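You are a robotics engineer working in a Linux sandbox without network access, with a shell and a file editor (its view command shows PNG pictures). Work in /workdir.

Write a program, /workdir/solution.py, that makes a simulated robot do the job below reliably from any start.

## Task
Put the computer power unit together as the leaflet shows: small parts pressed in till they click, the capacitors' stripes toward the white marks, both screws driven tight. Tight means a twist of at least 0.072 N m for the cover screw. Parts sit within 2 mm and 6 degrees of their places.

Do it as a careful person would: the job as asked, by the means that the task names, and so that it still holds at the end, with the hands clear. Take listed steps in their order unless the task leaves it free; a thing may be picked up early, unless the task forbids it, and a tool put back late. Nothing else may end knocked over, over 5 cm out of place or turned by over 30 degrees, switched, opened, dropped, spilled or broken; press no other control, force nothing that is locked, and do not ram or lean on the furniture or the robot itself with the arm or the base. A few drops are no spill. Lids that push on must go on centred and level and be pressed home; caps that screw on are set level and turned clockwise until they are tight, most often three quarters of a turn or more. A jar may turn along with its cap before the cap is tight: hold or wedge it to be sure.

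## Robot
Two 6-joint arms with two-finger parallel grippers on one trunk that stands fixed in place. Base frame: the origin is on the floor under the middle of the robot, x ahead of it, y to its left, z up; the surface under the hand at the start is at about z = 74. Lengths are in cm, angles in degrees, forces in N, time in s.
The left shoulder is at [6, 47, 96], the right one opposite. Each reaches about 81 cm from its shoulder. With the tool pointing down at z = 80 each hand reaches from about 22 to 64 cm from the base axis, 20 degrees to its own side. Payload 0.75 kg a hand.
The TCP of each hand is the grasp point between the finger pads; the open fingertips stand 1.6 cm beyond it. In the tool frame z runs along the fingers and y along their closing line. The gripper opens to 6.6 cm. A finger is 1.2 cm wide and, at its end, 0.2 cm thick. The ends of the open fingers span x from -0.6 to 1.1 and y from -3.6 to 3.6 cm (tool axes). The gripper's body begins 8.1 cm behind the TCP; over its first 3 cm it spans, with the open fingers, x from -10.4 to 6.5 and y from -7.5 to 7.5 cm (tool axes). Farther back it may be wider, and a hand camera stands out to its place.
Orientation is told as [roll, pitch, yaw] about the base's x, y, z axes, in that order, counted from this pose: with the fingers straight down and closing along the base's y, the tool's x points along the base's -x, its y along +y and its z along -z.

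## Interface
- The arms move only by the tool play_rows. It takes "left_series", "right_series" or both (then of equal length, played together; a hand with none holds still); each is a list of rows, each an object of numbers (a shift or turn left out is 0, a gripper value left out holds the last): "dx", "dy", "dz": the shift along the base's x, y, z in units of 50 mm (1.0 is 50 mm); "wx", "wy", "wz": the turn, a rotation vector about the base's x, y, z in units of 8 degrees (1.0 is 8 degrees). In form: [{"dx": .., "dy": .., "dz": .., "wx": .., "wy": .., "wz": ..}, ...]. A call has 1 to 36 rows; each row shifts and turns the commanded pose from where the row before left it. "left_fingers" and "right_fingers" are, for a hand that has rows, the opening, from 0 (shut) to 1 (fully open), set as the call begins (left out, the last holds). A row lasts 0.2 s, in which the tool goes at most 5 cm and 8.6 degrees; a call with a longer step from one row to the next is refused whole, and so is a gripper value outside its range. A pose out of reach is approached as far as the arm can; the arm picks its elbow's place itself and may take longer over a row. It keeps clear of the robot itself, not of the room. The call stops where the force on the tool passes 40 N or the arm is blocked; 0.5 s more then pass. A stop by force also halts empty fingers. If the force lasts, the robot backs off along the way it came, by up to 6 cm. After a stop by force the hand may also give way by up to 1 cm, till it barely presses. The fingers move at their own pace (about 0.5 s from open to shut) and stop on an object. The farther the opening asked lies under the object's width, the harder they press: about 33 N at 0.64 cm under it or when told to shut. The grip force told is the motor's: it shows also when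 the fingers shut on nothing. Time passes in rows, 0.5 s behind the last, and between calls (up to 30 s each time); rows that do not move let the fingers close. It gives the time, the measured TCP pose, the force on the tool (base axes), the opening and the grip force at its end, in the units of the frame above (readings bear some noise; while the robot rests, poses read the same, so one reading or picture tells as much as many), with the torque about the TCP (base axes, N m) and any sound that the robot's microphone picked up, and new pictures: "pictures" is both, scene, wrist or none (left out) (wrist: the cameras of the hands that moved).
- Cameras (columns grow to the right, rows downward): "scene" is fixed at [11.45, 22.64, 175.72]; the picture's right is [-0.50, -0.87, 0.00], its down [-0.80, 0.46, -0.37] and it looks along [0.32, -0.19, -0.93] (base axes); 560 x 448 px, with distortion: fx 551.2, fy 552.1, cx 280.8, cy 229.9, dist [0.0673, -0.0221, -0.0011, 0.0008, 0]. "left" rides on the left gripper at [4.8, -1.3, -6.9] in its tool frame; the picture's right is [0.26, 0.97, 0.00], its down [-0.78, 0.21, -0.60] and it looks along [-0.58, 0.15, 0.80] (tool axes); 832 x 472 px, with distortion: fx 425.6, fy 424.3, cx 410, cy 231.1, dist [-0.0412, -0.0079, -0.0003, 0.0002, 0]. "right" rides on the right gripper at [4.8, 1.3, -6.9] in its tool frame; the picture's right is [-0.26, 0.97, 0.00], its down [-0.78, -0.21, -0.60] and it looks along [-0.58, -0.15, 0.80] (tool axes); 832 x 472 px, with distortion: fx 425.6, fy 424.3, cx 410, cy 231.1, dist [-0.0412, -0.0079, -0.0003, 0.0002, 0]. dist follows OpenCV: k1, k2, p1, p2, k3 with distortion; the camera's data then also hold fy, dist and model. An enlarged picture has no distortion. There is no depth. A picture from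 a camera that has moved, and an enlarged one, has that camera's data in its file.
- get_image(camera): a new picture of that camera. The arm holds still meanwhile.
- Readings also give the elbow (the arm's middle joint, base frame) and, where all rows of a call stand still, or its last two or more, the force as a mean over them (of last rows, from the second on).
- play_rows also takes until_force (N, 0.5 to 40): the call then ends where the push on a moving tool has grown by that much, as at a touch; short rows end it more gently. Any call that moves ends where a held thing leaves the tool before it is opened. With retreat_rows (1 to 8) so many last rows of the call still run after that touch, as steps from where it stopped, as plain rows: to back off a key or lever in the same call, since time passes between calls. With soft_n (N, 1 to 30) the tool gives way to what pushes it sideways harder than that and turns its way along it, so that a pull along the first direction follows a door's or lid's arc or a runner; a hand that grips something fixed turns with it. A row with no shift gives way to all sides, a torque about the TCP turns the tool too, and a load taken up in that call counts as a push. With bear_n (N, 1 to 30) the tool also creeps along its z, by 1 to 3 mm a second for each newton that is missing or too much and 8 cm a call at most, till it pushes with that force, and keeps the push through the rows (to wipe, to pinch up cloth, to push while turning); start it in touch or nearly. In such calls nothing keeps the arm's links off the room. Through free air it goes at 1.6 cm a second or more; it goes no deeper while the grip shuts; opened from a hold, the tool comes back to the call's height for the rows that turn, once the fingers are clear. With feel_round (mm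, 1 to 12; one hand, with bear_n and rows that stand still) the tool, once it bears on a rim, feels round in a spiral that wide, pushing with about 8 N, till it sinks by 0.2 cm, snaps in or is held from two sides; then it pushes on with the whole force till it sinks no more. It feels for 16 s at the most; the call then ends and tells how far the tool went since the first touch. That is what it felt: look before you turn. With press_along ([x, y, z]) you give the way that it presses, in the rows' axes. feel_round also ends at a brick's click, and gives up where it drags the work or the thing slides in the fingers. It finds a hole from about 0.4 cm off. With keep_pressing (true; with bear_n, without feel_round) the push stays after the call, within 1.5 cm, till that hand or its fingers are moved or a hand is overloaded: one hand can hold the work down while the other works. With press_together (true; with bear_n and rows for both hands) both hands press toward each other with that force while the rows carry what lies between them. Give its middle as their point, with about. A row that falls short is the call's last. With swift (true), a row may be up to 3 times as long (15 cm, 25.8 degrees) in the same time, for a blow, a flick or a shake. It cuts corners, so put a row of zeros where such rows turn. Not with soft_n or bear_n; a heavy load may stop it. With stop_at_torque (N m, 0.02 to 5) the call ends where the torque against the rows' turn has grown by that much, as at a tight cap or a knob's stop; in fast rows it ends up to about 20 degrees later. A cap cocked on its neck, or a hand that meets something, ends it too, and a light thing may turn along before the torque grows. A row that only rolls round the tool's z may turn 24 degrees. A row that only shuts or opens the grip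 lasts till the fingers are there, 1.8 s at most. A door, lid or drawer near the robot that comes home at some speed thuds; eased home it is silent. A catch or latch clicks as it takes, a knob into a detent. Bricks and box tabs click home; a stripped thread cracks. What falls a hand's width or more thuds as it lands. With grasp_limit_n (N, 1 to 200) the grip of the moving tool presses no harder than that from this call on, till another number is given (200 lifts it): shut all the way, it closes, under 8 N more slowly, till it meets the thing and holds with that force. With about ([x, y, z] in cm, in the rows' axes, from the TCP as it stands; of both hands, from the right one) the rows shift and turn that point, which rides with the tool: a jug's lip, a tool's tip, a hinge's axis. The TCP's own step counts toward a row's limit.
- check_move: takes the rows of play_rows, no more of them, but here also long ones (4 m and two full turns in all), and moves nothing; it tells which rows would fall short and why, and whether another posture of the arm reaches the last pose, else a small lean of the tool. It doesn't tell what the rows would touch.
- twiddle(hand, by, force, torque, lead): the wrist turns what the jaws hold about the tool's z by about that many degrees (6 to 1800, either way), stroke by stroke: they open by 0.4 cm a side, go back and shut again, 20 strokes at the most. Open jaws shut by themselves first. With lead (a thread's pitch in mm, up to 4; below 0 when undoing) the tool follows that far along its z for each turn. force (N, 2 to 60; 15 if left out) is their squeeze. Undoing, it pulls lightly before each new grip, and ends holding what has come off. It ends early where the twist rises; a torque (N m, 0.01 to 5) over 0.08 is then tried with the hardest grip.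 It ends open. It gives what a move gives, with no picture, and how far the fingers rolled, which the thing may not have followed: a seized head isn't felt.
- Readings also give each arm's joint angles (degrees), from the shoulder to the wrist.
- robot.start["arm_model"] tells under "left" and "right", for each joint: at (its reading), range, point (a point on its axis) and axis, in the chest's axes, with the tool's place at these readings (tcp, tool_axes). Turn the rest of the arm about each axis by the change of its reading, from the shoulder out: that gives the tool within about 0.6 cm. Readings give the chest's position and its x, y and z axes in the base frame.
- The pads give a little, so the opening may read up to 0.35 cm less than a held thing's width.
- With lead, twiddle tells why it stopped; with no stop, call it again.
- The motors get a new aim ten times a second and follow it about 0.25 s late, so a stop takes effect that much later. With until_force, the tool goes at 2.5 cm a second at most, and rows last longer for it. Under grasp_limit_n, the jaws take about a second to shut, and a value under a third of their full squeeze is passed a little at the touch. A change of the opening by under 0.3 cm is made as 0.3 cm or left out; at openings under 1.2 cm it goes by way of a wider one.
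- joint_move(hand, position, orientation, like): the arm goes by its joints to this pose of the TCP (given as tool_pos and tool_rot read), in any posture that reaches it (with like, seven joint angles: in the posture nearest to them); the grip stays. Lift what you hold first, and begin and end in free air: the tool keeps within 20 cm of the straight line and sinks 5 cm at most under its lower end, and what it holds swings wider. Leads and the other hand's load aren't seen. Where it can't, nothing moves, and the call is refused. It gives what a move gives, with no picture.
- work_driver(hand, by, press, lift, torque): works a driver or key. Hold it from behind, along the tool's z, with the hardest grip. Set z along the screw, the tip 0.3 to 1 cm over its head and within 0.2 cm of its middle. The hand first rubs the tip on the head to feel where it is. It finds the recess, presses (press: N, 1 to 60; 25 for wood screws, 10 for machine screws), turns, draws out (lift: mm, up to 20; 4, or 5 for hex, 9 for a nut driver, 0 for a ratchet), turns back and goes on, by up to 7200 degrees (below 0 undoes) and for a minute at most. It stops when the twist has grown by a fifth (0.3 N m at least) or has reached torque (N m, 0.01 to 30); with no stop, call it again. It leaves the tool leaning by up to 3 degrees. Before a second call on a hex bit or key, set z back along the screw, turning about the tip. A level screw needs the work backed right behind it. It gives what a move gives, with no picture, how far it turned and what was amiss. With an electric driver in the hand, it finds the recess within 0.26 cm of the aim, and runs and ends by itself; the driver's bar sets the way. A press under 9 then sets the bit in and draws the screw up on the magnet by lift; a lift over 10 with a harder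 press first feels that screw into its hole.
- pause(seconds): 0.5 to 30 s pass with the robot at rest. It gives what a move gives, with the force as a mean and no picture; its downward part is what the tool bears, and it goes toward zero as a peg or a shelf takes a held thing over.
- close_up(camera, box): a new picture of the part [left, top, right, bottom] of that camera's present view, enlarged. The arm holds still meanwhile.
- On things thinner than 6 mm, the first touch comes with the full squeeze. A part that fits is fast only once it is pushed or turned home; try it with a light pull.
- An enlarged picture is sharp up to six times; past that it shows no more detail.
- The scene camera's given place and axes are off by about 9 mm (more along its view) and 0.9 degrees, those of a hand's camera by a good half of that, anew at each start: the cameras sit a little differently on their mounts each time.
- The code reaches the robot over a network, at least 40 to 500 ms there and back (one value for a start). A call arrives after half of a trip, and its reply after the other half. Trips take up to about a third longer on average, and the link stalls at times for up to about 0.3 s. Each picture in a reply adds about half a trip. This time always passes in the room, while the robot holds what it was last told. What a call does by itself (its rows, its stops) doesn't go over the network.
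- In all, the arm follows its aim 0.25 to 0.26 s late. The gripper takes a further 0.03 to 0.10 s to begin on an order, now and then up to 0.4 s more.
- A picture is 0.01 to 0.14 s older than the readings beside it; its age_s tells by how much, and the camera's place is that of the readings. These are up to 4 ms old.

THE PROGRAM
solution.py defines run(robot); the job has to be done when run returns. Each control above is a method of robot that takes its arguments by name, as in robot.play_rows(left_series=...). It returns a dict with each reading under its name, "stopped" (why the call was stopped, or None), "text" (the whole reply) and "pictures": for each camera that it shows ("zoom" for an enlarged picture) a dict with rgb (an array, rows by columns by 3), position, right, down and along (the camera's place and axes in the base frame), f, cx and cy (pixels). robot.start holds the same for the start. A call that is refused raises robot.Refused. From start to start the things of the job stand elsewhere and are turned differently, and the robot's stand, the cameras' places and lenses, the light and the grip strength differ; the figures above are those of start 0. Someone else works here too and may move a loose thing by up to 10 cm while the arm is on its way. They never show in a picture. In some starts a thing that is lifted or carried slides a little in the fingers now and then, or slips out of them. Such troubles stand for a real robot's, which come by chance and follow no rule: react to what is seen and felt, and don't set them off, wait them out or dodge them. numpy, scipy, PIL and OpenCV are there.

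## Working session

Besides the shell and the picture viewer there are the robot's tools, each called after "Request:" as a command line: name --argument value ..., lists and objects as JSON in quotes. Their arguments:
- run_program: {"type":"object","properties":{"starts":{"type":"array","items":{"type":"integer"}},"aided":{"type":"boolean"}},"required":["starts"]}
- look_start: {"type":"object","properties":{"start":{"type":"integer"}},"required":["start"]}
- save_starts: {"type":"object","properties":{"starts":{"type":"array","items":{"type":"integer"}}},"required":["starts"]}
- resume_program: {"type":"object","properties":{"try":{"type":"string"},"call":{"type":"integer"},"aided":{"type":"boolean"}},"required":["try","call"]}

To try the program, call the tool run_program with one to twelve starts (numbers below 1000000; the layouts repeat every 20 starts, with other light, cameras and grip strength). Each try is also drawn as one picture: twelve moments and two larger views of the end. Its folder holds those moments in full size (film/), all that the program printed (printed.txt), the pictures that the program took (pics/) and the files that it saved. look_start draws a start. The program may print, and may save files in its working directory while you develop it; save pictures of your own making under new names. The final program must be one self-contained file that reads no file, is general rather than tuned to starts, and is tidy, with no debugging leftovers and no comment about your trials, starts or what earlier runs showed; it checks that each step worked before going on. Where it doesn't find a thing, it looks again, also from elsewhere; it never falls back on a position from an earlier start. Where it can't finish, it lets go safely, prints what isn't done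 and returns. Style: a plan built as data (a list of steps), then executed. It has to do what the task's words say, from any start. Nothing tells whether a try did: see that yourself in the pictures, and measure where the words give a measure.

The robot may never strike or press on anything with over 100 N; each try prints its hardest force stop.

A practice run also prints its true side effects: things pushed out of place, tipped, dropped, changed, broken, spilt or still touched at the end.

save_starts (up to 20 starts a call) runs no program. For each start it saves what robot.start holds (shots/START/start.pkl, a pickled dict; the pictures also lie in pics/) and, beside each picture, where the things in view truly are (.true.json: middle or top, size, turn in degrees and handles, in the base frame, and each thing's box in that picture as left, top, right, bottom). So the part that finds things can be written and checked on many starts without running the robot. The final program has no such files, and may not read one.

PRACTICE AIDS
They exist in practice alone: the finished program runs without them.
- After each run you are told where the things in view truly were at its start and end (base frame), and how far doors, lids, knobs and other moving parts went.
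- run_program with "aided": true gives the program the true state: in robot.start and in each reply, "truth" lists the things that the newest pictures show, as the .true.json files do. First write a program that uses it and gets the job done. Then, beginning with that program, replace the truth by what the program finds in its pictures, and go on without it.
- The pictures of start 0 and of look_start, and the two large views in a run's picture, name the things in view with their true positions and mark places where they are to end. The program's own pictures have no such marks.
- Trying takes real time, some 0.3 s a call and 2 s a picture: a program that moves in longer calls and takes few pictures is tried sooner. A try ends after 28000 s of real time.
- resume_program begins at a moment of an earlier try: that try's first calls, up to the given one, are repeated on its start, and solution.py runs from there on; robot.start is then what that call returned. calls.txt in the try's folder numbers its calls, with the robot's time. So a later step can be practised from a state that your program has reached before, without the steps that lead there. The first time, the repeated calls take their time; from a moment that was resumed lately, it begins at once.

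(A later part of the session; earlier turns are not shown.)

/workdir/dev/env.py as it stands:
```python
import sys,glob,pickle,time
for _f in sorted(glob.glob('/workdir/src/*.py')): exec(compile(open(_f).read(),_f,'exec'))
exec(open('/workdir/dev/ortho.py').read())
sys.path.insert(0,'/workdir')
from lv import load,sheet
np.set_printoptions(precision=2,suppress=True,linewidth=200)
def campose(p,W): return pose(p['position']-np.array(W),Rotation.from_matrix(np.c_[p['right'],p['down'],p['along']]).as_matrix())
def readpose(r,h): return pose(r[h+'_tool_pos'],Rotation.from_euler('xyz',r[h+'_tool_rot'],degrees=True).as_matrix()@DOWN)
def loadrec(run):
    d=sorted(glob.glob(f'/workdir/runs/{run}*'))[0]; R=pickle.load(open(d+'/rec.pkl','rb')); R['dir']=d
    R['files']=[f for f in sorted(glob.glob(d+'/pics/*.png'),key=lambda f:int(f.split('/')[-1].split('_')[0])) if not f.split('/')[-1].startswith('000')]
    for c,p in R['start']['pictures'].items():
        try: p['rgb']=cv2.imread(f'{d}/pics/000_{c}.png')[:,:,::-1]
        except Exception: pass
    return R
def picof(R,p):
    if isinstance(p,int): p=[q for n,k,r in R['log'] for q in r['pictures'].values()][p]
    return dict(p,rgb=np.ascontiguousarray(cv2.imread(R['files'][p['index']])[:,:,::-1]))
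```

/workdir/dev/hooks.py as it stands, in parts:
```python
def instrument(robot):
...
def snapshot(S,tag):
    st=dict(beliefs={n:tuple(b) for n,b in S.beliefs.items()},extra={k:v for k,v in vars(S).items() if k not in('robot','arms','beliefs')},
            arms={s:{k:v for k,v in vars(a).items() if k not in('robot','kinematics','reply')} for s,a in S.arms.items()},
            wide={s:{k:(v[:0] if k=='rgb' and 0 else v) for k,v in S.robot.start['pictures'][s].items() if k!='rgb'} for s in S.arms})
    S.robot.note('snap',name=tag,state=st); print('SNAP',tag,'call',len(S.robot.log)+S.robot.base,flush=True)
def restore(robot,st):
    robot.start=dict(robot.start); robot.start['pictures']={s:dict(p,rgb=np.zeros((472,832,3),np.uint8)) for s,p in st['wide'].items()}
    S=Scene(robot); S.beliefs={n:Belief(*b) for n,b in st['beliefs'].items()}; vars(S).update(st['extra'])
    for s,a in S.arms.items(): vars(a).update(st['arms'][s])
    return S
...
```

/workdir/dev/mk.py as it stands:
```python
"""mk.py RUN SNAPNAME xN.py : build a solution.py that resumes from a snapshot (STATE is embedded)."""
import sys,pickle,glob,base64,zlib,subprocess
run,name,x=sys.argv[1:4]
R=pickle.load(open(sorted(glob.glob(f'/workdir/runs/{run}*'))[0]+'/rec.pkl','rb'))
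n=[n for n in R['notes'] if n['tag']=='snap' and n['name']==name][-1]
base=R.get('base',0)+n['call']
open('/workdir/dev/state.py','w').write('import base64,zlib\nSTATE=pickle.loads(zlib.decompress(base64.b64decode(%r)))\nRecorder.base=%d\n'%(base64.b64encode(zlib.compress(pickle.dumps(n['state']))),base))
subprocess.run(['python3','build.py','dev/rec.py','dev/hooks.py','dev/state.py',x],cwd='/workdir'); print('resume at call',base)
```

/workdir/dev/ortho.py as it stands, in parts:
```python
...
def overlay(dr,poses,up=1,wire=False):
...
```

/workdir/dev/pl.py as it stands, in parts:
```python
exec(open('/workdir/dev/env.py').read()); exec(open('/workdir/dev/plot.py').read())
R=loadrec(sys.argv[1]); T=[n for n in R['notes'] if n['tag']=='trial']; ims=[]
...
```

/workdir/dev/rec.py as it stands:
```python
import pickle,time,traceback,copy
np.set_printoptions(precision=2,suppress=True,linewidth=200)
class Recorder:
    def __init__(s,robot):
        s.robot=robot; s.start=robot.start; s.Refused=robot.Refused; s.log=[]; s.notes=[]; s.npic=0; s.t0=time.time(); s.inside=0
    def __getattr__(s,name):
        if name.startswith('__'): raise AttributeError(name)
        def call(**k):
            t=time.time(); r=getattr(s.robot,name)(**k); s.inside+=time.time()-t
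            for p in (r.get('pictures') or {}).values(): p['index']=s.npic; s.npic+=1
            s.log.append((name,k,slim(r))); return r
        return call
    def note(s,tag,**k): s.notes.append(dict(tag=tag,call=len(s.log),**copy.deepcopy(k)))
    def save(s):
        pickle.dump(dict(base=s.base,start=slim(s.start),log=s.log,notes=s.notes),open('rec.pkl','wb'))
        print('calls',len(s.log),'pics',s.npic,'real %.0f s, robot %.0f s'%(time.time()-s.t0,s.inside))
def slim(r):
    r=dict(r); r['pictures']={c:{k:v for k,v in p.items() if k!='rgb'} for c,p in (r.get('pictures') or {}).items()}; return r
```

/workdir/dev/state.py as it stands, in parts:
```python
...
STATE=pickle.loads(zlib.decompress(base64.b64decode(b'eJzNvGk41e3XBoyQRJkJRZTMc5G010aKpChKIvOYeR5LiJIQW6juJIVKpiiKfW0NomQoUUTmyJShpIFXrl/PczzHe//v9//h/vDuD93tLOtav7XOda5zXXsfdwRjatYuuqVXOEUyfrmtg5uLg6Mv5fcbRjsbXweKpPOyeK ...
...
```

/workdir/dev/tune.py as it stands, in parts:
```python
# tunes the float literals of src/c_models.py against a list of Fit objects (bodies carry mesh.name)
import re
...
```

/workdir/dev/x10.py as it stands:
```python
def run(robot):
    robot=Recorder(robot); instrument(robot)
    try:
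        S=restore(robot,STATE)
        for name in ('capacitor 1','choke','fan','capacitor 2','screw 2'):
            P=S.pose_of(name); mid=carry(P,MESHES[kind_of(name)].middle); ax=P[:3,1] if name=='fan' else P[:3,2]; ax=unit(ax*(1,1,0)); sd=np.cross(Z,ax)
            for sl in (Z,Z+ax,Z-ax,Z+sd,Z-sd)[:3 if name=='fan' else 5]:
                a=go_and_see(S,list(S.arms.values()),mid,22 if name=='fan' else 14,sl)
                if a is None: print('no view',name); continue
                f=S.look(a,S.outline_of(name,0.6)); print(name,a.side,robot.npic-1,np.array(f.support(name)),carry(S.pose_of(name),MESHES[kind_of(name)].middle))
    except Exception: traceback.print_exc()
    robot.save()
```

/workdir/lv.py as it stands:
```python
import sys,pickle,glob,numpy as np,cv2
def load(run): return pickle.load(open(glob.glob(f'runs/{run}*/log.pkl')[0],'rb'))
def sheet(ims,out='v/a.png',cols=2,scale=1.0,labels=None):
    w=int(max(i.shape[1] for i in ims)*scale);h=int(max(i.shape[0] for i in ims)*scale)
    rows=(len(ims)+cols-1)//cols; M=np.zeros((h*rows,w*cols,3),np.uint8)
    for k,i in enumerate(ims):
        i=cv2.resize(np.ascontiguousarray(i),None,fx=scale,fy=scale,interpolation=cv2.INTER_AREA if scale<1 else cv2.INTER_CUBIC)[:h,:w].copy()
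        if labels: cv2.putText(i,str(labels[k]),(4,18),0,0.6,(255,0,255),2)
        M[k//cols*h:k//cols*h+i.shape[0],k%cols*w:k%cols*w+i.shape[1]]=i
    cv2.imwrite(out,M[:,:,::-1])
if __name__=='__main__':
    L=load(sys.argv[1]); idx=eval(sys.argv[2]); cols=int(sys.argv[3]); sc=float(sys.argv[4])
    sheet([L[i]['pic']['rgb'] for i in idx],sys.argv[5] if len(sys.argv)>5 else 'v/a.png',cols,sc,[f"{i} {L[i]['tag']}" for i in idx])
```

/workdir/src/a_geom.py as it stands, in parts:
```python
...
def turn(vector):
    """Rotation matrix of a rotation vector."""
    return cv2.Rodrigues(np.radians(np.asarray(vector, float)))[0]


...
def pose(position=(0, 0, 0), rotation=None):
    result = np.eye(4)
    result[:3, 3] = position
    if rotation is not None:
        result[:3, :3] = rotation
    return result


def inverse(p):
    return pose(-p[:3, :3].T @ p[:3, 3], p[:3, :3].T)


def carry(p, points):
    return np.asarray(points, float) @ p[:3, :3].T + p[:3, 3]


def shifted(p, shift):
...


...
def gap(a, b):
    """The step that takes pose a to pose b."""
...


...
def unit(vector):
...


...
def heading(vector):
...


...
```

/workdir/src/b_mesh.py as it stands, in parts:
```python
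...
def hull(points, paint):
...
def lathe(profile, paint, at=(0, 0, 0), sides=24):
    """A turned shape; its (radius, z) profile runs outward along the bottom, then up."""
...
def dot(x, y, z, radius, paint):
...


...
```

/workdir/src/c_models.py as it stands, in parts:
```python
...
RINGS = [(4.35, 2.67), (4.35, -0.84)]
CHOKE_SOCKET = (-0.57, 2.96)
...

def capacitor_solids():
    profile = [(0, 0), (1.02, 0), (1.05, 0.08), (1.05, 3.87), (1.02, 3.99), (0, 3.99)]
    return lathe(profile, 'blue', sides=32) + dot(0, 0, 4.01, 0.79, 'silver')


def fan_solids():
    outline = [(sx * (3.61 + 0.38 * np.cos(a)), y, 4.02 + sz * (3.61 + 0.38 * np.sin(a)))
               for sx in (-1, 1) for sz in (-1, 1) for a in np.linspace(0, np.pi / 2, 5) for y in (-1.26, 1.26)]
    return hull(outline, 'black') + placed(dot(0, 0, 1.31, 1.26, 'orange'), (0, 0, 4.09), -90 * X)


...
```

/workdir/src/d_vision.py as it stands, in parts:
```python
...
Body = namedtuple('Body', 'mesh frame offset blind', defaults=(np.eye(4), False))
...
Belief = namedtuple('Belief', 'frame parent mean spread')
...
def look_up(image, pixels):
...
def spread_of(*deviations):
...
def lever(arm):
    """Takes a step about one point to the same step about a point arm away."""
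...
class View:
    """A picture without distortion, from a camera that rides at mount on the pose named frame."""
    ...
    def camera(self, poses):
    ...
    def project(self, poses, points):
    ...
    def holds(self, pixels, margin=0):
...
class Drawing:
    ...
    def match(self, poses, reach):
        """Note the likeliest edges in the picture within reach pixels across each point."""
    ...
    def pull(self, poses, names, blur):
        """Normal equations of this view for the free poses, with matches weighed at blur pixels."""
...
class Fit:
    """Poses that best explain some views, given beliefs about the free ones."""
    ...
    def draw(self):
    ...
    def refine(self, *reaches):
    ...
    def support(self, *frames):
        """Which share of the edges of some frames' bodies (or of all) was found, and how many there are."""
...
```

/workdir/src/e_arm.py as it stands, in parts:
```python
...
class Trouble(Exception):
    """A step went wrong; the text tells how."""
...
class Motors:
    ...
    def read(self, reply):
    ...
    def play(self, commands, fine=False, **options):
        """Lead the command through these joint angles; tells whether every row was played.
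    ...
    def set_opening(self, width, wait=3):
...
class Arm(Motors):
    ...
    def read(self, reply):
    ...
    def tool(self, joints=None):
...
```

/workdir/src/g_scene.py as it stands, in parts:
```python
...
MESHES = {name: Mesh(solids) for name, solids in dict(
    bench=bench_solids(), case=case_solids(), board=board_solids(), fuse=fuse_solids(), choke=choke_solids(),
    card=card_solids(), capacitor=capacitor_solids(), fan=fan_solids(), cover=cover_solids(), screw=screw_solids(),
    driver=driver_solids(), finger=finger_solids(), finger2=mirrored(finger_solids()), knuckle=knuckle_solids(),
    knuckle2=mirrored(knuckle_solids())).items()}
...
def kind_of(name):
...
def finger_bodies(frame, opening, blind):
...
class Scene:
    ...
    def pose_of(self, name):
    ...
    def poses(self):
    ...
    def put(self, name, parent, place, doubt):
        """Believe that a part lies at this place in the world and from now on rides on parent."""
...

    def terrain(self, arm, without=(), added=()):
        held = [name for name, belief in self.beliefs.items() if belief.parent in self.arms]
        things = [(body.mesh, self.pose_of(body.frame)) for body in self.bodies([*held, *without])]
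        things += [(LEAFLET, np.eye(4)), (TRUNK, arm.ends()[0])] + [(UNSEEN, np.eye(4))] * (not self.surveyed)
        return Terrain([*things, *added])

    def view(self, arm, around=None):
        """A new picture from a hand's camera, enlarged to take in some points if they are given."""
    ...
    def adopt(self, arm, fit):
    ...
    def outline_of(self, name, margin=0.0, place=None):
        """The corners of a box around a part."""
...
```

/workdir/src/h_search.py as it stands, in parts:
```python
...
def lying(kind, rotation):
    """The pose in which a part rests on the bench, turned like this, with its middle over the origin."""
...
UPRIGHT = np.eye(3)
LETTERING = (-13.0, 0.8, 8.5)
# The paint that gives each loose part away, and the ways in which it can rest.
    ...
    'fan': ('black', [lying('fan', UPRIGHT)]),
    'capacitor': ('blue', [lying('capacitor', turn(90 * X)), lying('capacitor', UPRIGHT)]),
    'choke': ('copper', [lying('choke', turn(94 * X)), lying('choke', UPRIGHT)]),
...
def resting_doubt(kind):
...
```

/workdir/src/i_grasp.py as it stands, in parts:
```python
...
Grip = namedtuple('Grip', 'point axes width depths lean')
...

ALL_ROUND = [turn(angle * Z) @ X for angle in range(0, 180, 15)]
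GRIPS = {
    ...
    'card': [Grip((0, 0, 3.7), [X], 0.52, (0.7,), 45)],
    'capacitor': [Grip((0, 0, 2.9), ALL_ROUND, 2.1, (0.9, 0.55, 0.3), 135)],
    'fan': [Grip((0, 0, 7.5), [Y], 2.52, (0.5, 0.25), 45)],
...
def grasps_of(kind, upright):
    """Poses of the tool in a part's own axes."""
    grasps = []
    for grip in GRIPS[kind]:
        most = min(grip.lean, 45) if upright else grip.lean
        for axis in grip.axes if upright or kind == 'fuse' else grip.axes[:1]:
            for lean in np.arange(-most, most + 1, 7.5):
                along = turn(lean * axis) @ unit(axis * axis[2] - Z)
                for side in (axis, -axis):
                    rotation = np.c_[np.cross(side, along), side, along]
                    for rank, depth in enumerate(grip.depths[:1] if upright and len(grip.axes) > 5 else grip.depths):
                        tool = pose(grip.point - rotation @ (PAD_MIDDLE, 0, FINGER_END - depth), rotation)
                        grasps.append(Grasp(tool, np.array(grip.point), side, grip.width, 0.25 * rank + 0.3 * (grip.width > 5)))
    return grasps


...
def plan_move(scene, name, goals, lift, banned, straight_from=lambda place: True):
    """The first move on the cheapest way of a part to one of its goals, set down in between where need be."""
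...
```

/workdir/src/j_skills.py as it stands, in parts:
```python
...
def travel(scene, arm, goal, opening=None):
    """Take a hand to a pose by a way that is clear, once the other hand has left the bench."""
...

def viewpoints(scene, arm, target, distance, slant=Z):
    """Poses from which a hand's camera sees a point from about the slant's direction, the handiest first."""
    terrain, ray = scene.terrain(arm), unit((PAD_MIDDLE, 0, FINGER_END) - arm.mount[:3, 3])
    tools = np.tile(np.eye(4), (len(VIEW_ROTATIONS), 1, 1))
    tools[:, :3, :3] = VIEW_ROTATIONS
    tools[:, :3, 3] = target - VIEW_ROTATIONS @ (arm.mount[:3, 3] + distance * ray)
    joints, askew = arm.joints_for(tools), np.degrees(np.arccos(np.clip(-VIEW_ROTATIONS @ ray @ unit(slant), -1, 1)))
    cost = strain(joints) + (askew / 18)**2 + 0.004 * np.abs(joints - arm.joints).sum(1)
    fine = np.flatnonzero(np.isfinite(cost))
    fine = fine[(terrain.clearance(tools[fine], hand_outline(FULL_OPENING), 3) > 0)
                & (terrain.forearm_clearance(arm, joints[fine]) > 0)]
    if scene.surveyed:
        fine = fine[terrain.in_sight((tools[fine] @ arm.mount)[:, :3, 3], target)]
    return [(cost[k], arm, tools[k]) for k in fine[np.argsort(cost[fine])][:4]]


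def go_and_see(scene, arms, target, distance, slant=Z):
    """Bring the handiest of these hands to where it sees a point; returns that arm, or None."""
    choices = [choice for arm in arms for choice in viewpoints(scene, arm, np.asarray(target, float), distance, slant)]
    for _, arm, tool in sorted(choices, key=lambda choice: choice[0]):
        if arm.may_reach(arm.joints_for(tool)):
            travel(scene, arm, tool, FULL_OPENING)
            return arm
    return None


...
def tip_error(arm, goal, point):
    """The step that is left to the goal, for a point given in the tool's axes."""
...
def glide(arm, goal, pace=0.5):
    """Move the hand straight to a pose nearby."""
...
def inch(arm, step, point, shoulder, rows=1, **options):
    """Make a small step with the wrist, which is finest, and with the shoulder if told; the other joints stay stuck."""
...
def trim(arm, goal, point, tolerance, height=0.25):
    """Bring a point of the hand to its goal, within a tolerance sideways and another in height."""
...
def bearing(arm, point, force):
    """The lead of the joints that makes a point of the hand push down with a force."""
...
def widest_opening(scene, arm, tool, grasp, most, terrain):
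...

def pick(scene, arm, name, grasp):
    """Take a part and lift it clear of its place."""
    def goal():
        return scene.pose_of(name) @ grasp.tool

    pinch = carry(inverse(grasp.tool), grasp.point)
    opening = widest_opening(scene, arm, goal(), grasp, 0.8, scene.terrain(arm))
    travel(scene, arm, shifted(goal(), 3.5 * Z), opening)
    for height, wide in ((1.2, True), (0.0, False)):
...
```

```bash
cd /workdir && export OMP_NUM_THREADS=1 OPENBLAS_NUM_THREADS=1 && rm -f v/a.png && cat >> dev/env.py <<'EOF'
def refit(R,note,S=None):
    """Fit of a recorded look, at its recorded poses."""
    side=note['side']; views=[View(picof(R,i),side,note['mount'],finger_bodies(side,note['gape'],True)) for i in note['pics']]
    bodies=[Body(MESHES['bench'],'world')]+[Body(MESHES[kind_of(n)],n) for n in note['parents']]
    B=[Belief(side,'world',note['poses'][side],spread_of(.1,.1,.1,.5,.5,.5))]+[Belief(n,p,inverse(note['poses'][p])@note['poses'][n],spread_of(.1,.1,.1,2,2,2)) for n,p in note['parents'].items()]
    return Fit(views,bodies,note['poses'],B)
def looks(R): return [n for n in R['notes'] if n['tag']=='look']
def mont(ims,cols,out='/workdir/v/a.png',w=None):
    w=w or 1200//cols; ims=[cv2.resize(i,(w,w*i.shape[0]//i.shape[1]),interpolation=cv2.INTER_AREA) for i in ims]; h=max(i.shape[0] for i in ims)
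    ims=[np.pad(i,((0,h-i.shape[0]),(0,0),(0,0))) for i in ims]; ims+=[ims[0]*0]*(-len(ims)%cols)
    cv2.imwrite(out,np.vstack([np.hstack(ims[i:i+cols]) for i in range(0,len(ims),cols)])[:,:,::-1])
def shown(R,note,k=-1,dots=True):
    f=refit(R,note).draw()
    for d in f.drawings: d.match(f.poses,4*d.view.zoom); d.pull(f.poses,f.names,0.8)
    return overlay(f.drawings[k],f.poses) if dots else f.views[k].rgb
EOF
python3 - <<'EOF'
exec(open('/workdir/dev/env.py').read())
R=loadrec('019'); L=looks(R)
mont([shown(R,n)[:,150:690] for n in L],4,w=330)
s=open('dev/x10.py').read().replace("('capacitor 1','choke','fan','capacitor 2','screw 2')","('capacitor 1','fan','capacitor 2')").replace("mid,22","mid+Z*(3.5 if name=='fan' else 0.8),22")
open('dev/x10.py','w').write(s)
EOF
python3 dev/mk.py 018 card dev/x10.py
```

```text
resume at call 219[ WARN:0@0.352] global loadsave.cpp:275 findDecoder imread_('/workdir/runs/019_start0/pics/000_left.png'): can't open/read file: check file path/integrity
[ WARN:0@0.352] global loadsave.cpp:275 findDecoder imread_('/workdir/runs/019_start0/pics/000_right.png'): can't open/read file: check file path/integrity
```

View /workdir/v/a.png

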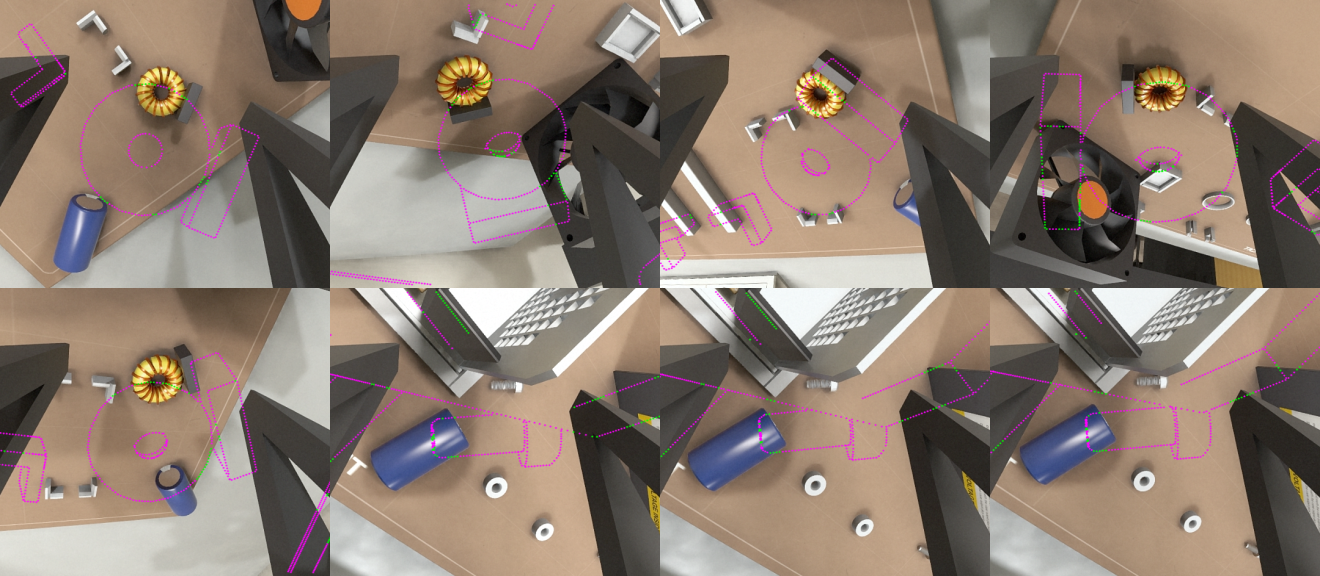

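Request:
resume_program --try "018_start0" --call 219

```text
start 0: the program ran to its end; ended at 476 s after 61 calls; force stops 0; side effects: none; picture: runs/020_start0/film.png
truly, at the start (base frame, cm): supply board middle [48.5, 22.6, 78.6], turned -90.0 degrees; case fan middle [35.4, 37.4, 79.2], turned 164.0 degrees; supply cover middle [47.4, -17.9, 79.8], turned 69.0 degrees; ceramic fuse middle [31.0, 22.5, 76.3], turned -90.0 degrees; copper choke middle [43.6, 37.6, 75.8], turned -58.0 degrees; control card middle [31.0, 32.0, 77.8], turned -90.0 degrees; capacitor middle [32.5, -3.2, 76.3], turned 76.0 degrees; capacitor middle [52.4, 41.1, 76.3], turned -55.0 degrees; cover screw middle [37.7, -4.1, 75.5], turned -167.0 degrees; cover screw middle [35.2, -19.8, 75.5], turned 155.0 degrees; cross screwdriver middle [33.8, -25.9, 85.4], turned -115.0 degrees; steel supply case middle [43.5, 5.4, 79.3], turned -90.0 degrees; brown work board middle [42.5, 5.5, 78.3], turned -90.0 degrees; power unit leaflet middle [72.1, 3.7, 87.3], turned -86.0 degrees
truly, at the end (base frame, cm): supply board middle [43.4, 6.2, 78.3], turned -90.0 degrees; case fan middle [35.4, 37.4, 79.2], turned 164.0 degrees; supply cover middle [47.4, -17.9, 79.8], turned 69.0 degrees; ceramic fuse middle [38.1, 7.6, 77.4], turned -90.0 degrees; copper choke middle [43.6, 37.6, 75.8], turned -58.0 degrees; control card middle [40.0, 5.2, 78.8], turned 90.0 degrees; capacitor middle [32.5, -3.2, 76.3], turned 76.0 degrees; capacitor middle [52.4, 41.1, 76.3], turned -55.0 degrees; cover screw middle [35.2, -19.8, 75.5], turned 155.0 degrees; steel supply case middle [43.5, 5.4, 79.3], turned -90.0 degrees; brown work board middle [42.5, 5.5, 78.3],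 turned -90.0 degrees; cross screwdriver middle [33.8, -25.9, 85.4], turned -115.0 degrees; power unit leaflet middle [72.1, 3.7, 87.3], turned -86.0 degrees
capacitor 1 left 1 [  0.85 306.  ] [ 9.95 35.6   1.14]
capacitor 1 left 3 [  0.78 308.75] [ 9.94 35.6   1.15]
capacitor 1 left 5 [  0.85 278.95] [ 9.94 35.62  1.14]
capacitor 1 left 7 [  0.87 235.  ] [ 9.94 35.62  1.15]
no view capacitor 1
fan left 9 [  0.65 457.75] [-7.09 31.9   4.01]
fan left 11 [  0.88 442.  ] [-7.09 31.92  4.03]
fan left 13 [  0.89 396.55] [-7.09 31.92  4.03]
capacitor 2 left 15 [  0.88 239.  ] [-10.04  -8.68   1.16]
capacitor 2 left 17 [  0.71 330.25] [-10.06  -8.68   1.18]
capacitor 2 left 19 [  0.75 280.15] [-10.02  -8.69   1.15]
no view capacitor 2
capacitor 2 left 21 [  0.84 260.  ] [-10.02  -8.68   1.15]
calls 61 pics 22 real 57 s, robot 50 s
```

```bash
cd /workdir && export OMP_NUM_THREADS=1 OPENBLAS_NUM_THREADS=1 && rm -f v/a.png && python3 - <<'EOF'
s=open('dev/env.py').read()
s=s.replace("    for c,p in R['start']['pictures'].items():\n        try:","    npic=sum(len(r['pictures']) for n,k,r in R['log']); R['files']=R['files'][len(R['files'])-npic:]\n    for c,p in R['start']['pictures'].items() if not R.get('base') else ():\n        try:")
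open('dev/env.py','w').write(s)
exec(s)
R=loadrec('020'); L=looks(R); R2=loadrec('019'); L2=looks(R2)
mont([shown(R,n)[:,166:666] for n in L[:4]+L[7:]]+[shown(R2,n)[:,166:666] for n in (L2[0],L2[2],L2[3],L2[6])],4,w=330)
EOF
```

```text
(no output)
```

View /workdir/v/a.png

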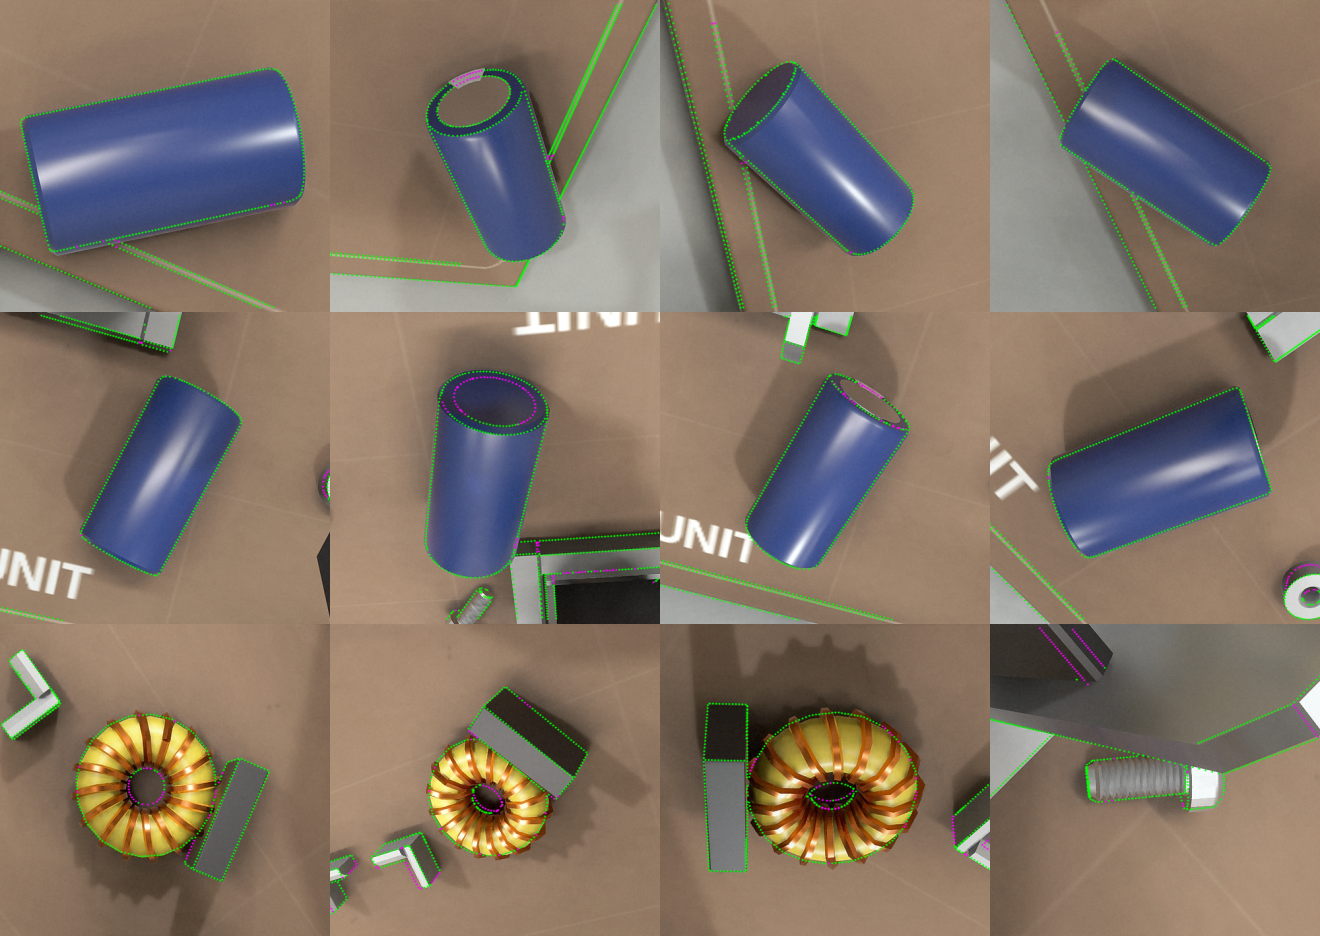

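```bash
cd /workdir && export OMP_NUM_THREADS=1 OPENBLAS_NUM_THREADS=1 && rm -f v/a.png && python3 - <<'EOF'
exec(open('dev/env.py').read())
R=loadrec('020'); L=looks(R); ims=[]
for k,name in ((1,'capacitor 1'),(2,'capacitor 1'),(8,'capacitor 2'),(9,'capacitor 2')):
    n=L[k]; f=refit(R,n); v=f.views[-1]; P=n['poses'][name]; eye=carry(inverse(P),v.camera(f.poses)[:3,3]); z=4.0 if eye[2]>2 else 0.0
    g=np.linspace(-1.3,1.3,260); pts=np.stack(np.broadcast_arrays(g[None,:],-g[:,None],z),-1)
    im=look_up(v.rgb,v.project(f.poses,carry(P,pts))); ims.append(im)
    a=np.radians(np.arange(0,360,5)); ring=lambda r: look_up(v.tones,v.project(f.poses,carry(P,np.c_[r*np.cos(a),r*np.sin(a),0*a+z])))
    print(name,z,eye,'down',heading(-P[2,:3]),np.median(ring(0.5),0),np.median(ring(0.92),0),ring(0.92)[ring(0.92)[:,0].argmax()])
ims+=[shown(R,L[k])[:,166:666] for k in (4,5,6)]
mont(ims,4,w=300)
EOF
```

```text
capacitor 1 4.0 [-1.22 10.9  11.18] down -86.89634596624384 [4.05 0.33 0.  ] [ 3.55 -0.55  0.25] [ 4.46  0.07 -0.02]
capacitor 1 0.0 [-0.77 13.28 -3.97] down -86.6535894549187 [ 3.68 -0.07  0.19] [ 3.69 -0.09  0.19] [ 3.77 -0.26  0.19]
capacitor 2 4.0 [ 1.07 10.77 11.14] down -90.91078389253875 [ 3.59 -0.36  0.2 ] [ 3.58 -0.5   0.21] [ 3.82 -0.53  0.16]
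capacitor 2 0.0 [-2.7  14.66 -3.15] down -90.44678150006995 [4.06 0.36 0.01] [ 3.9  -0.01  0.16] [ 4.44 -0.01  0.04]
```

View /workdir/v/a.png

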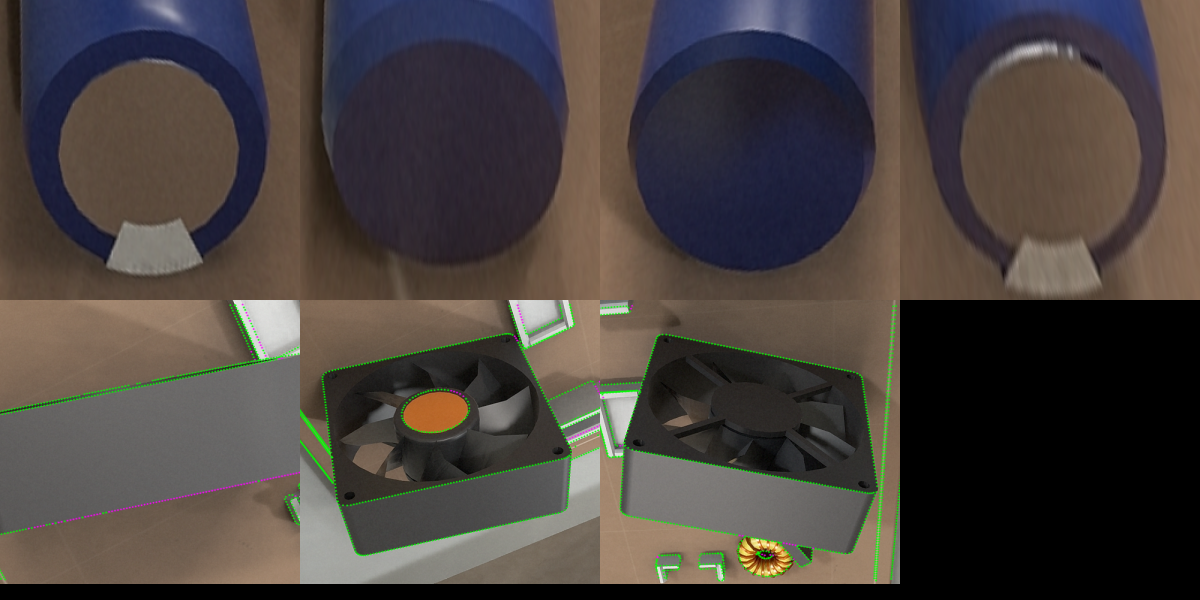

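```bash
cd /workdir && python3 - <<'EOF'
s=open('src/c_models.py').read()
a=s.index("def capacitor_solids"); b=s.index("def fan_solids")
s=s[:a]+'''def capacitor_solids():
    profile = [(0, 0), (1.0, 0), (1.07, 0.1), (1.07, 3.87), (1.02, 3.99), (0, 3.99)]
    arc = [turn(angle * Z) @ -X for angle in np.linspace(-23.5, 23.5, 5)]
    stripe = [radius * way + z * Z for way in arc for radius, z in ((1.12, 0.3), (1.12, 4.04), (0.76, 0.3), (0.76, 4.04))]
    return lathe(profile, 'blue', sides=32) + dot(0, 0, 4.01, 0.79, 'silver') + hull(stripe, 'grey')


'''+s[b:]
open('src/c_models.py','w').write(s)

s=open('src/h_search.py').read()
s=s.replace("lying('capacitor', turn(90 * X))","lying('capacitor', turn(-90 * Y))")
s+='''

def facing_shown(scene, view, name):
    """The pose of a fan or capacitor, turned round where its marks say so; None if no marked face is in sight."""
    place = scene.pose_of(name)
    eye = carry(inverse(place), view.camera(scene.poses())[:3, 3]) - MESHES[kind_of(name)].middle
    circle = np.array([turn(angle * Z) @ -X for angle in range(0, 360, 4)])

    def shades(points):
        pixels = view.project(scene.poses(), carry(place, points))
        return look_up(view.tones, pixels) if view.holds(pixels, 3).all() else None

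    if kind_of(name) == 'fan':
        hub = shades(0.8 * circle @ turn(90 * X) + (0, math.copysign(1.3, eye[1]), 4.05))
        if hub is None or abs(unit(eye)[1]) < 0.35:
            return None
        return place if (np.median(hub[:, 1]) > 0.6) == (eye[1] > 0) else place @ pose(rotation=turn(180 * Z))
    if eye[2] < 0:
        place, eye = place @ END_FOR_END, eye * (1, -1, -1)
    rim, disc = shades(0.92 * circle + 4 * Z), shades(0.45 * circle + 4 * Z)
    if rim is None or unit(eye - 2 * Z)[2] < 0.35:
        return None
    pale = sum(np.roll(rim[:, 0] + 0.5 * rim[:, 1], k) for k in range(-5, 6)) / 11
    if pale.max() - np.median(pale) + np.median(disc[:, 1]) - np.median(rim[:, 1]) < 0.65:
        return place @ END_FOR_END
    return place @ pose(rotation=turn(4 * np.argmax(pale) * Z))
'''
s=s.replace("LETTERING = (","END_FOR_END = pose((0, 0, 4.0), turn(180 * X))\nLETTERING = (")
open('src/h_search.py','w').write(s)

s=open('src/i_grasp.py').read()
s=s.replace("ALL_ROUND = [turn(angle * Z) @ X for angle in range(0, 180, 15)]","BESIDE_STRIPE = [turn(angle * Z) @ Y for angle in (0, -15, 15, -30, 30, -45, 45)]")
s=s.replace("[Grip((0, 0, 2.9), ALL_ROUND, 2.1, (0.9, 0.55, 0.3), 135)]","[Grip((0, 0, 3.0), BESIDE_STRIPE, 2.14, (0.6, 0.35), 135)]")
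s=s.replace("for rank, depth in enumerate(grip.depths[:1] if upright and len(grip.axes) > 5 else grip.depths):","for rank, depth in enumerate(grip.depths):")
open('src/i_grasp.py','w').write(s)

s=open('src/j_skills.py').read()
a=s.index("def pick(")
s=s[:a]+'''def pinch_of(grasp):
    """Where the fingers pinch a part, in the tool's axes."""
    return carry(inverse(grasp.tool), grasp.point)


def grip_doubt(in_hand, pinch, scale):
    """How far a part may have shifted between the fingers, and turned about where they pinch it."""
    to_origin = lever(in_hand[:3, 3] - pinch)
    return to_origin @ spread_of(*(scale * np.array([0.08, 0.03, 0.08, 0.7, 3.0, 0.7]))) @ to_origin.T


def see_resting(scene, arm, name, wide=True):
    """Look at a part that lies free, and make sure that it is still there."""
    scene.loosen(name)
    fit = scene.look(arm, scene.outline_of(name, 2.0), wide)
    print('  resting', name, np.array(fit.support(name)), 'bg', np.array(fit.support('world', 'case', 'board')))
    if fit.support(name)[0] < 0.5:
        raise Trouble(f'the {name} is not where it was')
    return fit


def see_held(scene, arm, name, grasp, around=(), wide=False):
    """Look at a held part together with what lies around its goal."""
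    belief = scene.beliefs[name]
    scene.beliefs[name] = belief._replace(spread=belief.spread + grip_doubt(belief.mean, pinch_of(grasp), 0.7))
    fit = scene.look(arm, np.vstack([scene.outline_of(name, 0.5), *around]), wide, held=name)
    print('  held', name, np.array(fit.support(name)), gap(belief.mean, scene.beliefs[name].mean), 'bg', np.array(fit.support('world', 'case', 'board')))
    return fit


def read_marks(scene, arm, name, fit):
    """Tell which way round a fan or capacitor is; returns whether the picture showed that."""
    place = facing_shown(scene, fit.views[-1], name)
    if place is not None:
        print('  marks', name, gap(scene.pose_of(name), place))
        scene.put(name, scene.beliefs[name].parent, place, (0.08, 0.08, 0.08, 2, 2, 2))
        scene.adopt(arm, scene.fit(arm, fit.views).refine(5, 4))
    return place is not None


def examine(scene, name):
    """Look at the marked face of a fan or capacitor."""
    place, mesh = scene.pose_of(name), MESHES[kind_of(name)]
    target = np.r_[carry(place, mesh.middle)[:2], carry(place, mesh.points)[:, 2].max() - 0.3]
    face = place[:3, 1 if name == 'fan' else 2]
    slants = [Z] if abs(face[2]) > 0.7 else [Z + face, Z - face]
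    for distance in (17, 21, 25):
        arm = go_and_see(scene, scene.arms.values(), target, distance + mesh.radius - 2, slants)
        if arm and read_marks(scene, arm, name, see_resting(scene, arm, name)):
            return
    raise Trouble(f'no picture shows which way round the {name} is')


def pick(scene, arm, name, grasp):
    """Take a part and lift it clear of its place."""
    def goal(height):
        return shifted(scene.pose_of(name) @ grasp.tool, height * Z)

    pinch = pinch_of(grasp)
    travel(scene, arm, goal(3.5), widest_opening(scene, arm, goal(0), grasp, 0.8, scene.terrain(arm)))
    see_resting(scene, arm, name)
    glide(arm, goal(1.4))
    trim(arm, goal(1.1), pinch, 0.15, 0.45)
    see_resting(scene, arm, name, False)
    trim(arm, goal(-tip_error(arm, goal(0), pinch)[2]), pinch, 0.08)
    trim(arm, goal(0), pinch, 0.1, 0.12)
    arm.set_opening(0.0, 5)
    print('  grip', arm.opening, arm.reply[arm.side + '_finger_force'])
    if not -0.45 < arm.opening - grasp.width < 0.25 or arm.opening < 0.05:
        raise Trouble(f'the fingers did not close on the {name}')
    before = inverse(arm.tool()) @ scene.pose_of(name)
    middle = carry(before, grasp.point)
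    rotation = turn(np.degrees(np.cross(before[:3, :3] @ grasp.axis, Y))) @ before[:3, :3]
    in_hand = pose(middle * (1, 0, 1) - rotation @ grasp.point, rotation)
    scene.beliefs[name] = Belief(name, arm.side, in_hand, grip_doubt(in_hand, pinch, 1.0))
    if not glide(arm, shifted(arm.tool(), 3.0 * Z)):
        raise Trouble(f'the {name} does not come up')
    see_held(scene, arm, name, grasp)


def let_go(scene, arm, name, grasp, parent):
    """Open the fingers where a part now rests, and raise them clear of it."""
    scene.put(name, parent, scene.pose_of(name), (0.1, 0.1, 0.1, 2, 2, 2))
    arm.set_opening(widest_opening(scene, arm, arm.tool(), grasp, 0.6, scene.terrain(arm)), 4)
    glide(arm, shifted(arm.tool(), 3.0 * Z))


def set_down(scene, arm, name, grasp, place):
    """Stand a held part on the bench."""
    def goal(height):
        return shifted(place, height * Z) @ inverse(scene.beliefs[name].mean)

    pinch = pinch_of(grasp)
    travel(scene, arm, goal(2.0))
    see_held(scene, arm, name, grasp, wide=True)
    glide(arm, goal(0.7))
    trim(arm, goal(0.5), pinch, 0.3, 0.3)
    inch(arm, tip_error(arm, goal(-0.15), pinch) * (0, 0, 1, 1, 1, 1), pinch, True, 4, touching=True)
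    print('  down', tip_error(arm, goal(0), pinch), arm.force)
    let_go(scene, arm, name, grasp, 'world')
    scene.put(name, 'world', shifted(place, (scene.pose_of(name) - place)[:3, 3] * (1, 1, 0)), resting_doubt(kind_of(name)))
    return see_resting(scene, arm, name)


def insert(scene, arm, name, grasp, seat, fitting):
    """Bring a held part over its seat, lower it in and press it home."""
    def home():
        return scene.pose_of(fitting.parent) @ seat

    def goal(height):
        return shifted(home(), height * Z) @ inverse(scene.beliefs[name].mean)

    def look(wide):
        see_held(scene, arm, name, grasp, [scene.outline_of(name, 1.5, home())], wide)
        return scene.beliefs[name].mean[:3, 3]

    travel(scene, arm, goal(fitting.rim + 2.0))
    foot = look(True)
    glide(arm, goal(fitting.rim + 0.6))
    trim(arm, goal(fitting.rim + 0.4), foot, 0.15)
    foot = look(False)
    trim(arm, goal(fitting.rim + 0.4), foot, 0.06, 0.3)
    inch(arm, tip_error(arm, goal(0), foot), foot, True, 6, touching=True)
    print('  down', tip_error(arm, goal(0), foot), arm.force)
    clicks, resting = arm.clicks, arm.joints + arm.lead
    for force in (4, 8, 12, 16, 20, 25, 30):
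        ok = arm.play([resting + bearing(arm, pinch_of(grasp), force)] * 3)
        print('  ', force, ok, tip_error(arm, goal(0), foot), arm.force, [l for l in arm.reply['text'].split('\\n') if not l.startswith(('left', 'right', 'time', 'chest'))])
        if not ok or arm.clicks > clicks:
            break
    arm.play([resting] * 3)
    let_go(scene, arm, name, grasp, fitting.parent)
    see_resting(scene, arm, name)
    print('  rel', gap(home(), scene.pose_of(name)))
'''
s=s.replace('''def viewpoints(scene, arm, target, distance, slant=Z):''','''def viewpoints(scene, arm, target, distance, slant):''')
s=s.replace('''def go_and_see(scene, arms, target, distance, slant=Z):''','''def go_and_see(scene, arms, target, distance, slants=(Z,)):''')
s=s.replace('''[choice for arm in arms for choice in viewpoints(scene, arm, np.asarray(target, float), distance, slant)]''','''[choice for arm in arms for slant in slants for choice in viewpoints(scene, arm, np.asarray(target, float), distance, slant)]''')
open('src/j_skills.py','w').write(s)

s=open('src/g_scene.py').read()
s=s.replace('''    def terrain(self, arm''','''    def loosen(self, name):
        """Allow that a part has been nudged since it was last seen."""
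        belief = self.beliefs[name]
        self.beliefs[name] = belief._replace(spread=belief.spread + spread_of(0.06, 0.06, 0.03, 0.7, 0.7, 1.5))

    def terrain(self, arm''')
open('src/g_scene.py','w').write(s)
EOF
cat > dev/x11.py <<'EOF'
Fitting=namedtuple('Fitting','parent seats rim')
def run(robot):
    robot=Recorder(robot); instrument(robot)
    try:
        S=restore(robot,STATE)
        for n in ('capacitor 1','capacitor 2'):
            P=S.pose_of(n); S.put(n,'world',P@pose(rotation=turn(heading(P[2,:3])*Z)),(.2,.2,.1,3,3,5))
        spin=lambda p,n:[p@pose(rotation=turn(k*360/n*Z)) for k in range(n)]
        for name,F in (('choke',Fitting('board',spin(pose((*CHOKE_SOCKET,0.1)),2),0.55)),('capacitor 1',Fitting('board',[pose((*RINGS[1],0.05))],0.45)),('capacitor 2',Fitting('board',[pose((*RINGS[0],0.05))],0.45))):
            if name!='choke': examine(S,name)
            for k in range(4):
                G=S.pose_of('board')@np.array(F.seats); t=time.time()
                m,c=plan_move(S,name,G,2.0,[],is_upright); a=m.arm
                print(name,a.side,'%.1f'%c,m.final,'lean %.0f %.0f'%tuple(np.degrees(np.arccos(-(p@m.grasp.tool)[2,2])) for p in (S.pose_of(name),m.target)),m.target[:3,3],'%.1fs'%(time.time()-t))
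                seat=inverse(S.pose_of('board'))@m.target
                pick(S,a,name,m.grasp)
                if m.final: insert(S,a,name,m.grasp,seat,F); break
                f=set_down(S,a,name,m.grasp,m.target)
                if name!='choke': read_marks(S,a,name,f)
            snapshot(S,name)
    except Exception: traceback.print_exc()
    robot.save()
EOF
python3 dev/mk.py 018 card dev/x11.py
```

```text
resume at call 219
```

Request:
resume_program --try "018_start0" --call 219

```text
start 0: the program ran to its end; ended at 859 s after 211 calls; force stops 0; side effects: none; picture: runs/021_start0/film.png
truly, at the start (base frame, cm): supply board middle [48.5, 22.6, 78.6], turned -90.0 degrees; case fan middle [35.4, 37.4, 79.2], turned 164.0 degrees; supply cover middle [47.4, -17.9, 79.8], turned 69.0 degrees; ceramic fuse middle [31.0, 22.5, 76.3], turned -90.0 degrees; copper choke middle [43.6, 37.6, 75.8], turned -58.0 degrees; control card middle [31.0, 32.0, 77.8], turned -90.0 degrees; capacitor middle [32.5, -3.2, 76.3], turned 76.0 degrees; capacitor middle [52.4, 41.1, 76.3], turned -55.0 degrees; cover screw middle [37.7, -4.1, 75.5], turned -167.0 degrees; cover screw middle [35.2, -19.8, 75.5], turned 155.0 degrees; cross screwdriver middle [33.8, -25.9, 85.4], turned -115.0 degrees; steel supply case middle [43.5, 5.4, 79.3], turned -90.0 degrees; brown work board middle [42.5, 5.5, 78.3], turned -90.0 degrees; power unit leaflet middle [72.1, 3.7, 87.3], turned -86.0 degrees
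truly, at the end (base frame, cm): supply board middle [43.5, 6.2, 78.3], turned -90.0 degrees; case fan middle [35.4, 37.4, 79.2], turned 164.0 degrees; supply cover middle [47.4, -17.9, 79.8], turned 69.0 degrees; ceramic fuse middle [38.2, 7.6, 77.4], turned -90.0 degrees; copper choke middle [42.9, 9.2, 78.1], turned 90.0 degrees; control card middle [40.1, 5.3, 78.8], turned 90.0 degrees; capacitor middle [47.8, 8.9, 78.3], turned -91.0 degrees; capacitor middle [47.8, 5.4, 78.3], turned -90.0 degrees; cover screw middle [37.7, -4.1, 75.5], turned -167.0 degrees; cover screw middle [35.2, -19.8, 75.5], turned 155.0 degrees; steel supply case middle [43.5, 5.4, 79.3], turned -90.0 degrees; brown work board middle [42.5, 5.5, 78.3], turned -90.0 degrees; power unit leaflet middle [72.1, 3.7, 87.3], turned -86.0 degrees; cross screwdriver middle [33.8, -25.9, 85.4], turned -115.0 degrees
resting capacitor 2 [  0.75 154.55] bg [  0.76 276.4 ]
    trim 1 [ 0.    0.02  0.07 -0.19 -0.24 -0.28]
    trim 3 [ 0.01  0.03  0.08 -0.02 -0.39 -0.15]
  grip 2.04 32.4
  held capacitor 2 [  0.87 156.7 ] [-0.    0.03 -0.04  0.1  -0.25  0.31] bg [  0.73 344.95]
  held capacitor 2 [  0.86 233.5 ] [ 0.   -0.01  0.02 -0.01 -0.   -0.07] bg [  0.79 605.05]
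    trim 1 [ 0.02  0.05  0.01 -0.19 -0.13 -0.31]
  down [ 0.03  0.01 -0.07 -0.47 -0.08 -0.07] [ 0.2 -1.4  6.4]
  resting capacitor 2 [  0.87 235.35] bg [  0.82 897.9 ]
capacitor 2 right 7.9 False lean 45 45 [-10.61  10.58   0.  ] 5.5s
  resting capacitor 2 [  0.89 252.75] bg [  0.8  866.05]
    trim 1 [ 0.03 -0.02  0.08  0.16  0.12  0.12]
  resting capacitor 2 [  0.75 199.15] bg [  0.76 399.5 ]
    trim 0 [ 0.02 -0.02  0.   -0.17  0.29  0.18]
    trim 5 [ 0.02  0.04  0.09 -0.42  0.86 -0.11]
  grip 2.04 33.0
  held capacitor 2 [  0.72 199.95] [-0.04  0.01 -0.04  0.04 -0.19 -0.03] bg [  0.82 440.95]
  held capacitor 2 [  0.66 320.7 ] [ 0.03  0.02  0.   -0.2   0.36 -0.03] bg [  0.78 995.2 ]
    trim 0 [0.11 0.07 0.12 0.19 0.39 0.1 ]
  down [-0.12  0.1  -0.14 -1.18 -0.94  1.88] [1.5 1.3 4.5]
  resting capacitor 2 [  0.85 271.35] bg [   0.82 1233.7 ]
  marks capacitor 2 [0. 0. 0. 0. 0. 0.]
capacitor 2 left 0.9 True lean 0 0 [5.27 3.36 1.23] 0.3s
  resting capacitor 2 [  0.82 315.1 ] bg [   0.85 1031.45]
    trim 0 [-0.03  0.1  -0.34  0.15 -0.31 -0.11]
  resting capacitor 2 [  0.81 175.85] bg [  0.85 513.65]
    trim 1 [ 0.04  0.01  0.08 -0.32 -0.07 -0.51]
    trim 3 [-0.04 -0.04  0.02 -0.55  0.15 -0.05]
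  grip 2.04 33.0
  held capacitor 2 [  0.81 210.  ] [ 0.01  0.03  0.   -0.63  0.11  0.02] bg [  0.84 333.85]
  held capacitor 2 [  0.76 306.75] [-0.   -0.01 -0.03 -0.03 -0.2   0.03] bg [   0.7  1487.65]
    trim 1 [ 0.05  0.02  0.17 -0.15  0.25 -0.47]
  held capacitor 2 [  0.75 165.7 ] [ 0.   -0.   -0.    0.11  0.06  0.16] bg [  0.72 921.05]
    trim 9 [ 0.05  0.02 -0.12  0.03  0.3  -0.43]
  down [ 0.06 -0.09 -0.24 -0.35  0.12  1.05] [-14.3  12.6   1.7]
   4 True [-0.02 -0.   -0.13 -0.05  0.33  1.04] [ 3.18 -3.37  4.11] []
   8 True [-0.03  0.   -0.11  0.05  0.33  0.94] [ 2.94 -3.4   9.65] []
   12 True [ 0.   -0.02 -0.11 -0.05  0.23  0.94] [-3.42  2.8  11.45] []
   16 True [-0.05 -0.04  0.    0.04  0.33  0.74] [ 8.38 -7.83 14.1 ] ['heard: snap']
  resting capacitor 2 [  0.76 274.95] bg [   0.72 1963.  ]
  rel [ 0.    0.07  0.09  0.98  0.49 -1.73]
SNAP capacitor 2 call 430
calls 211 pics 63 real 421 s, robot 371 s
```

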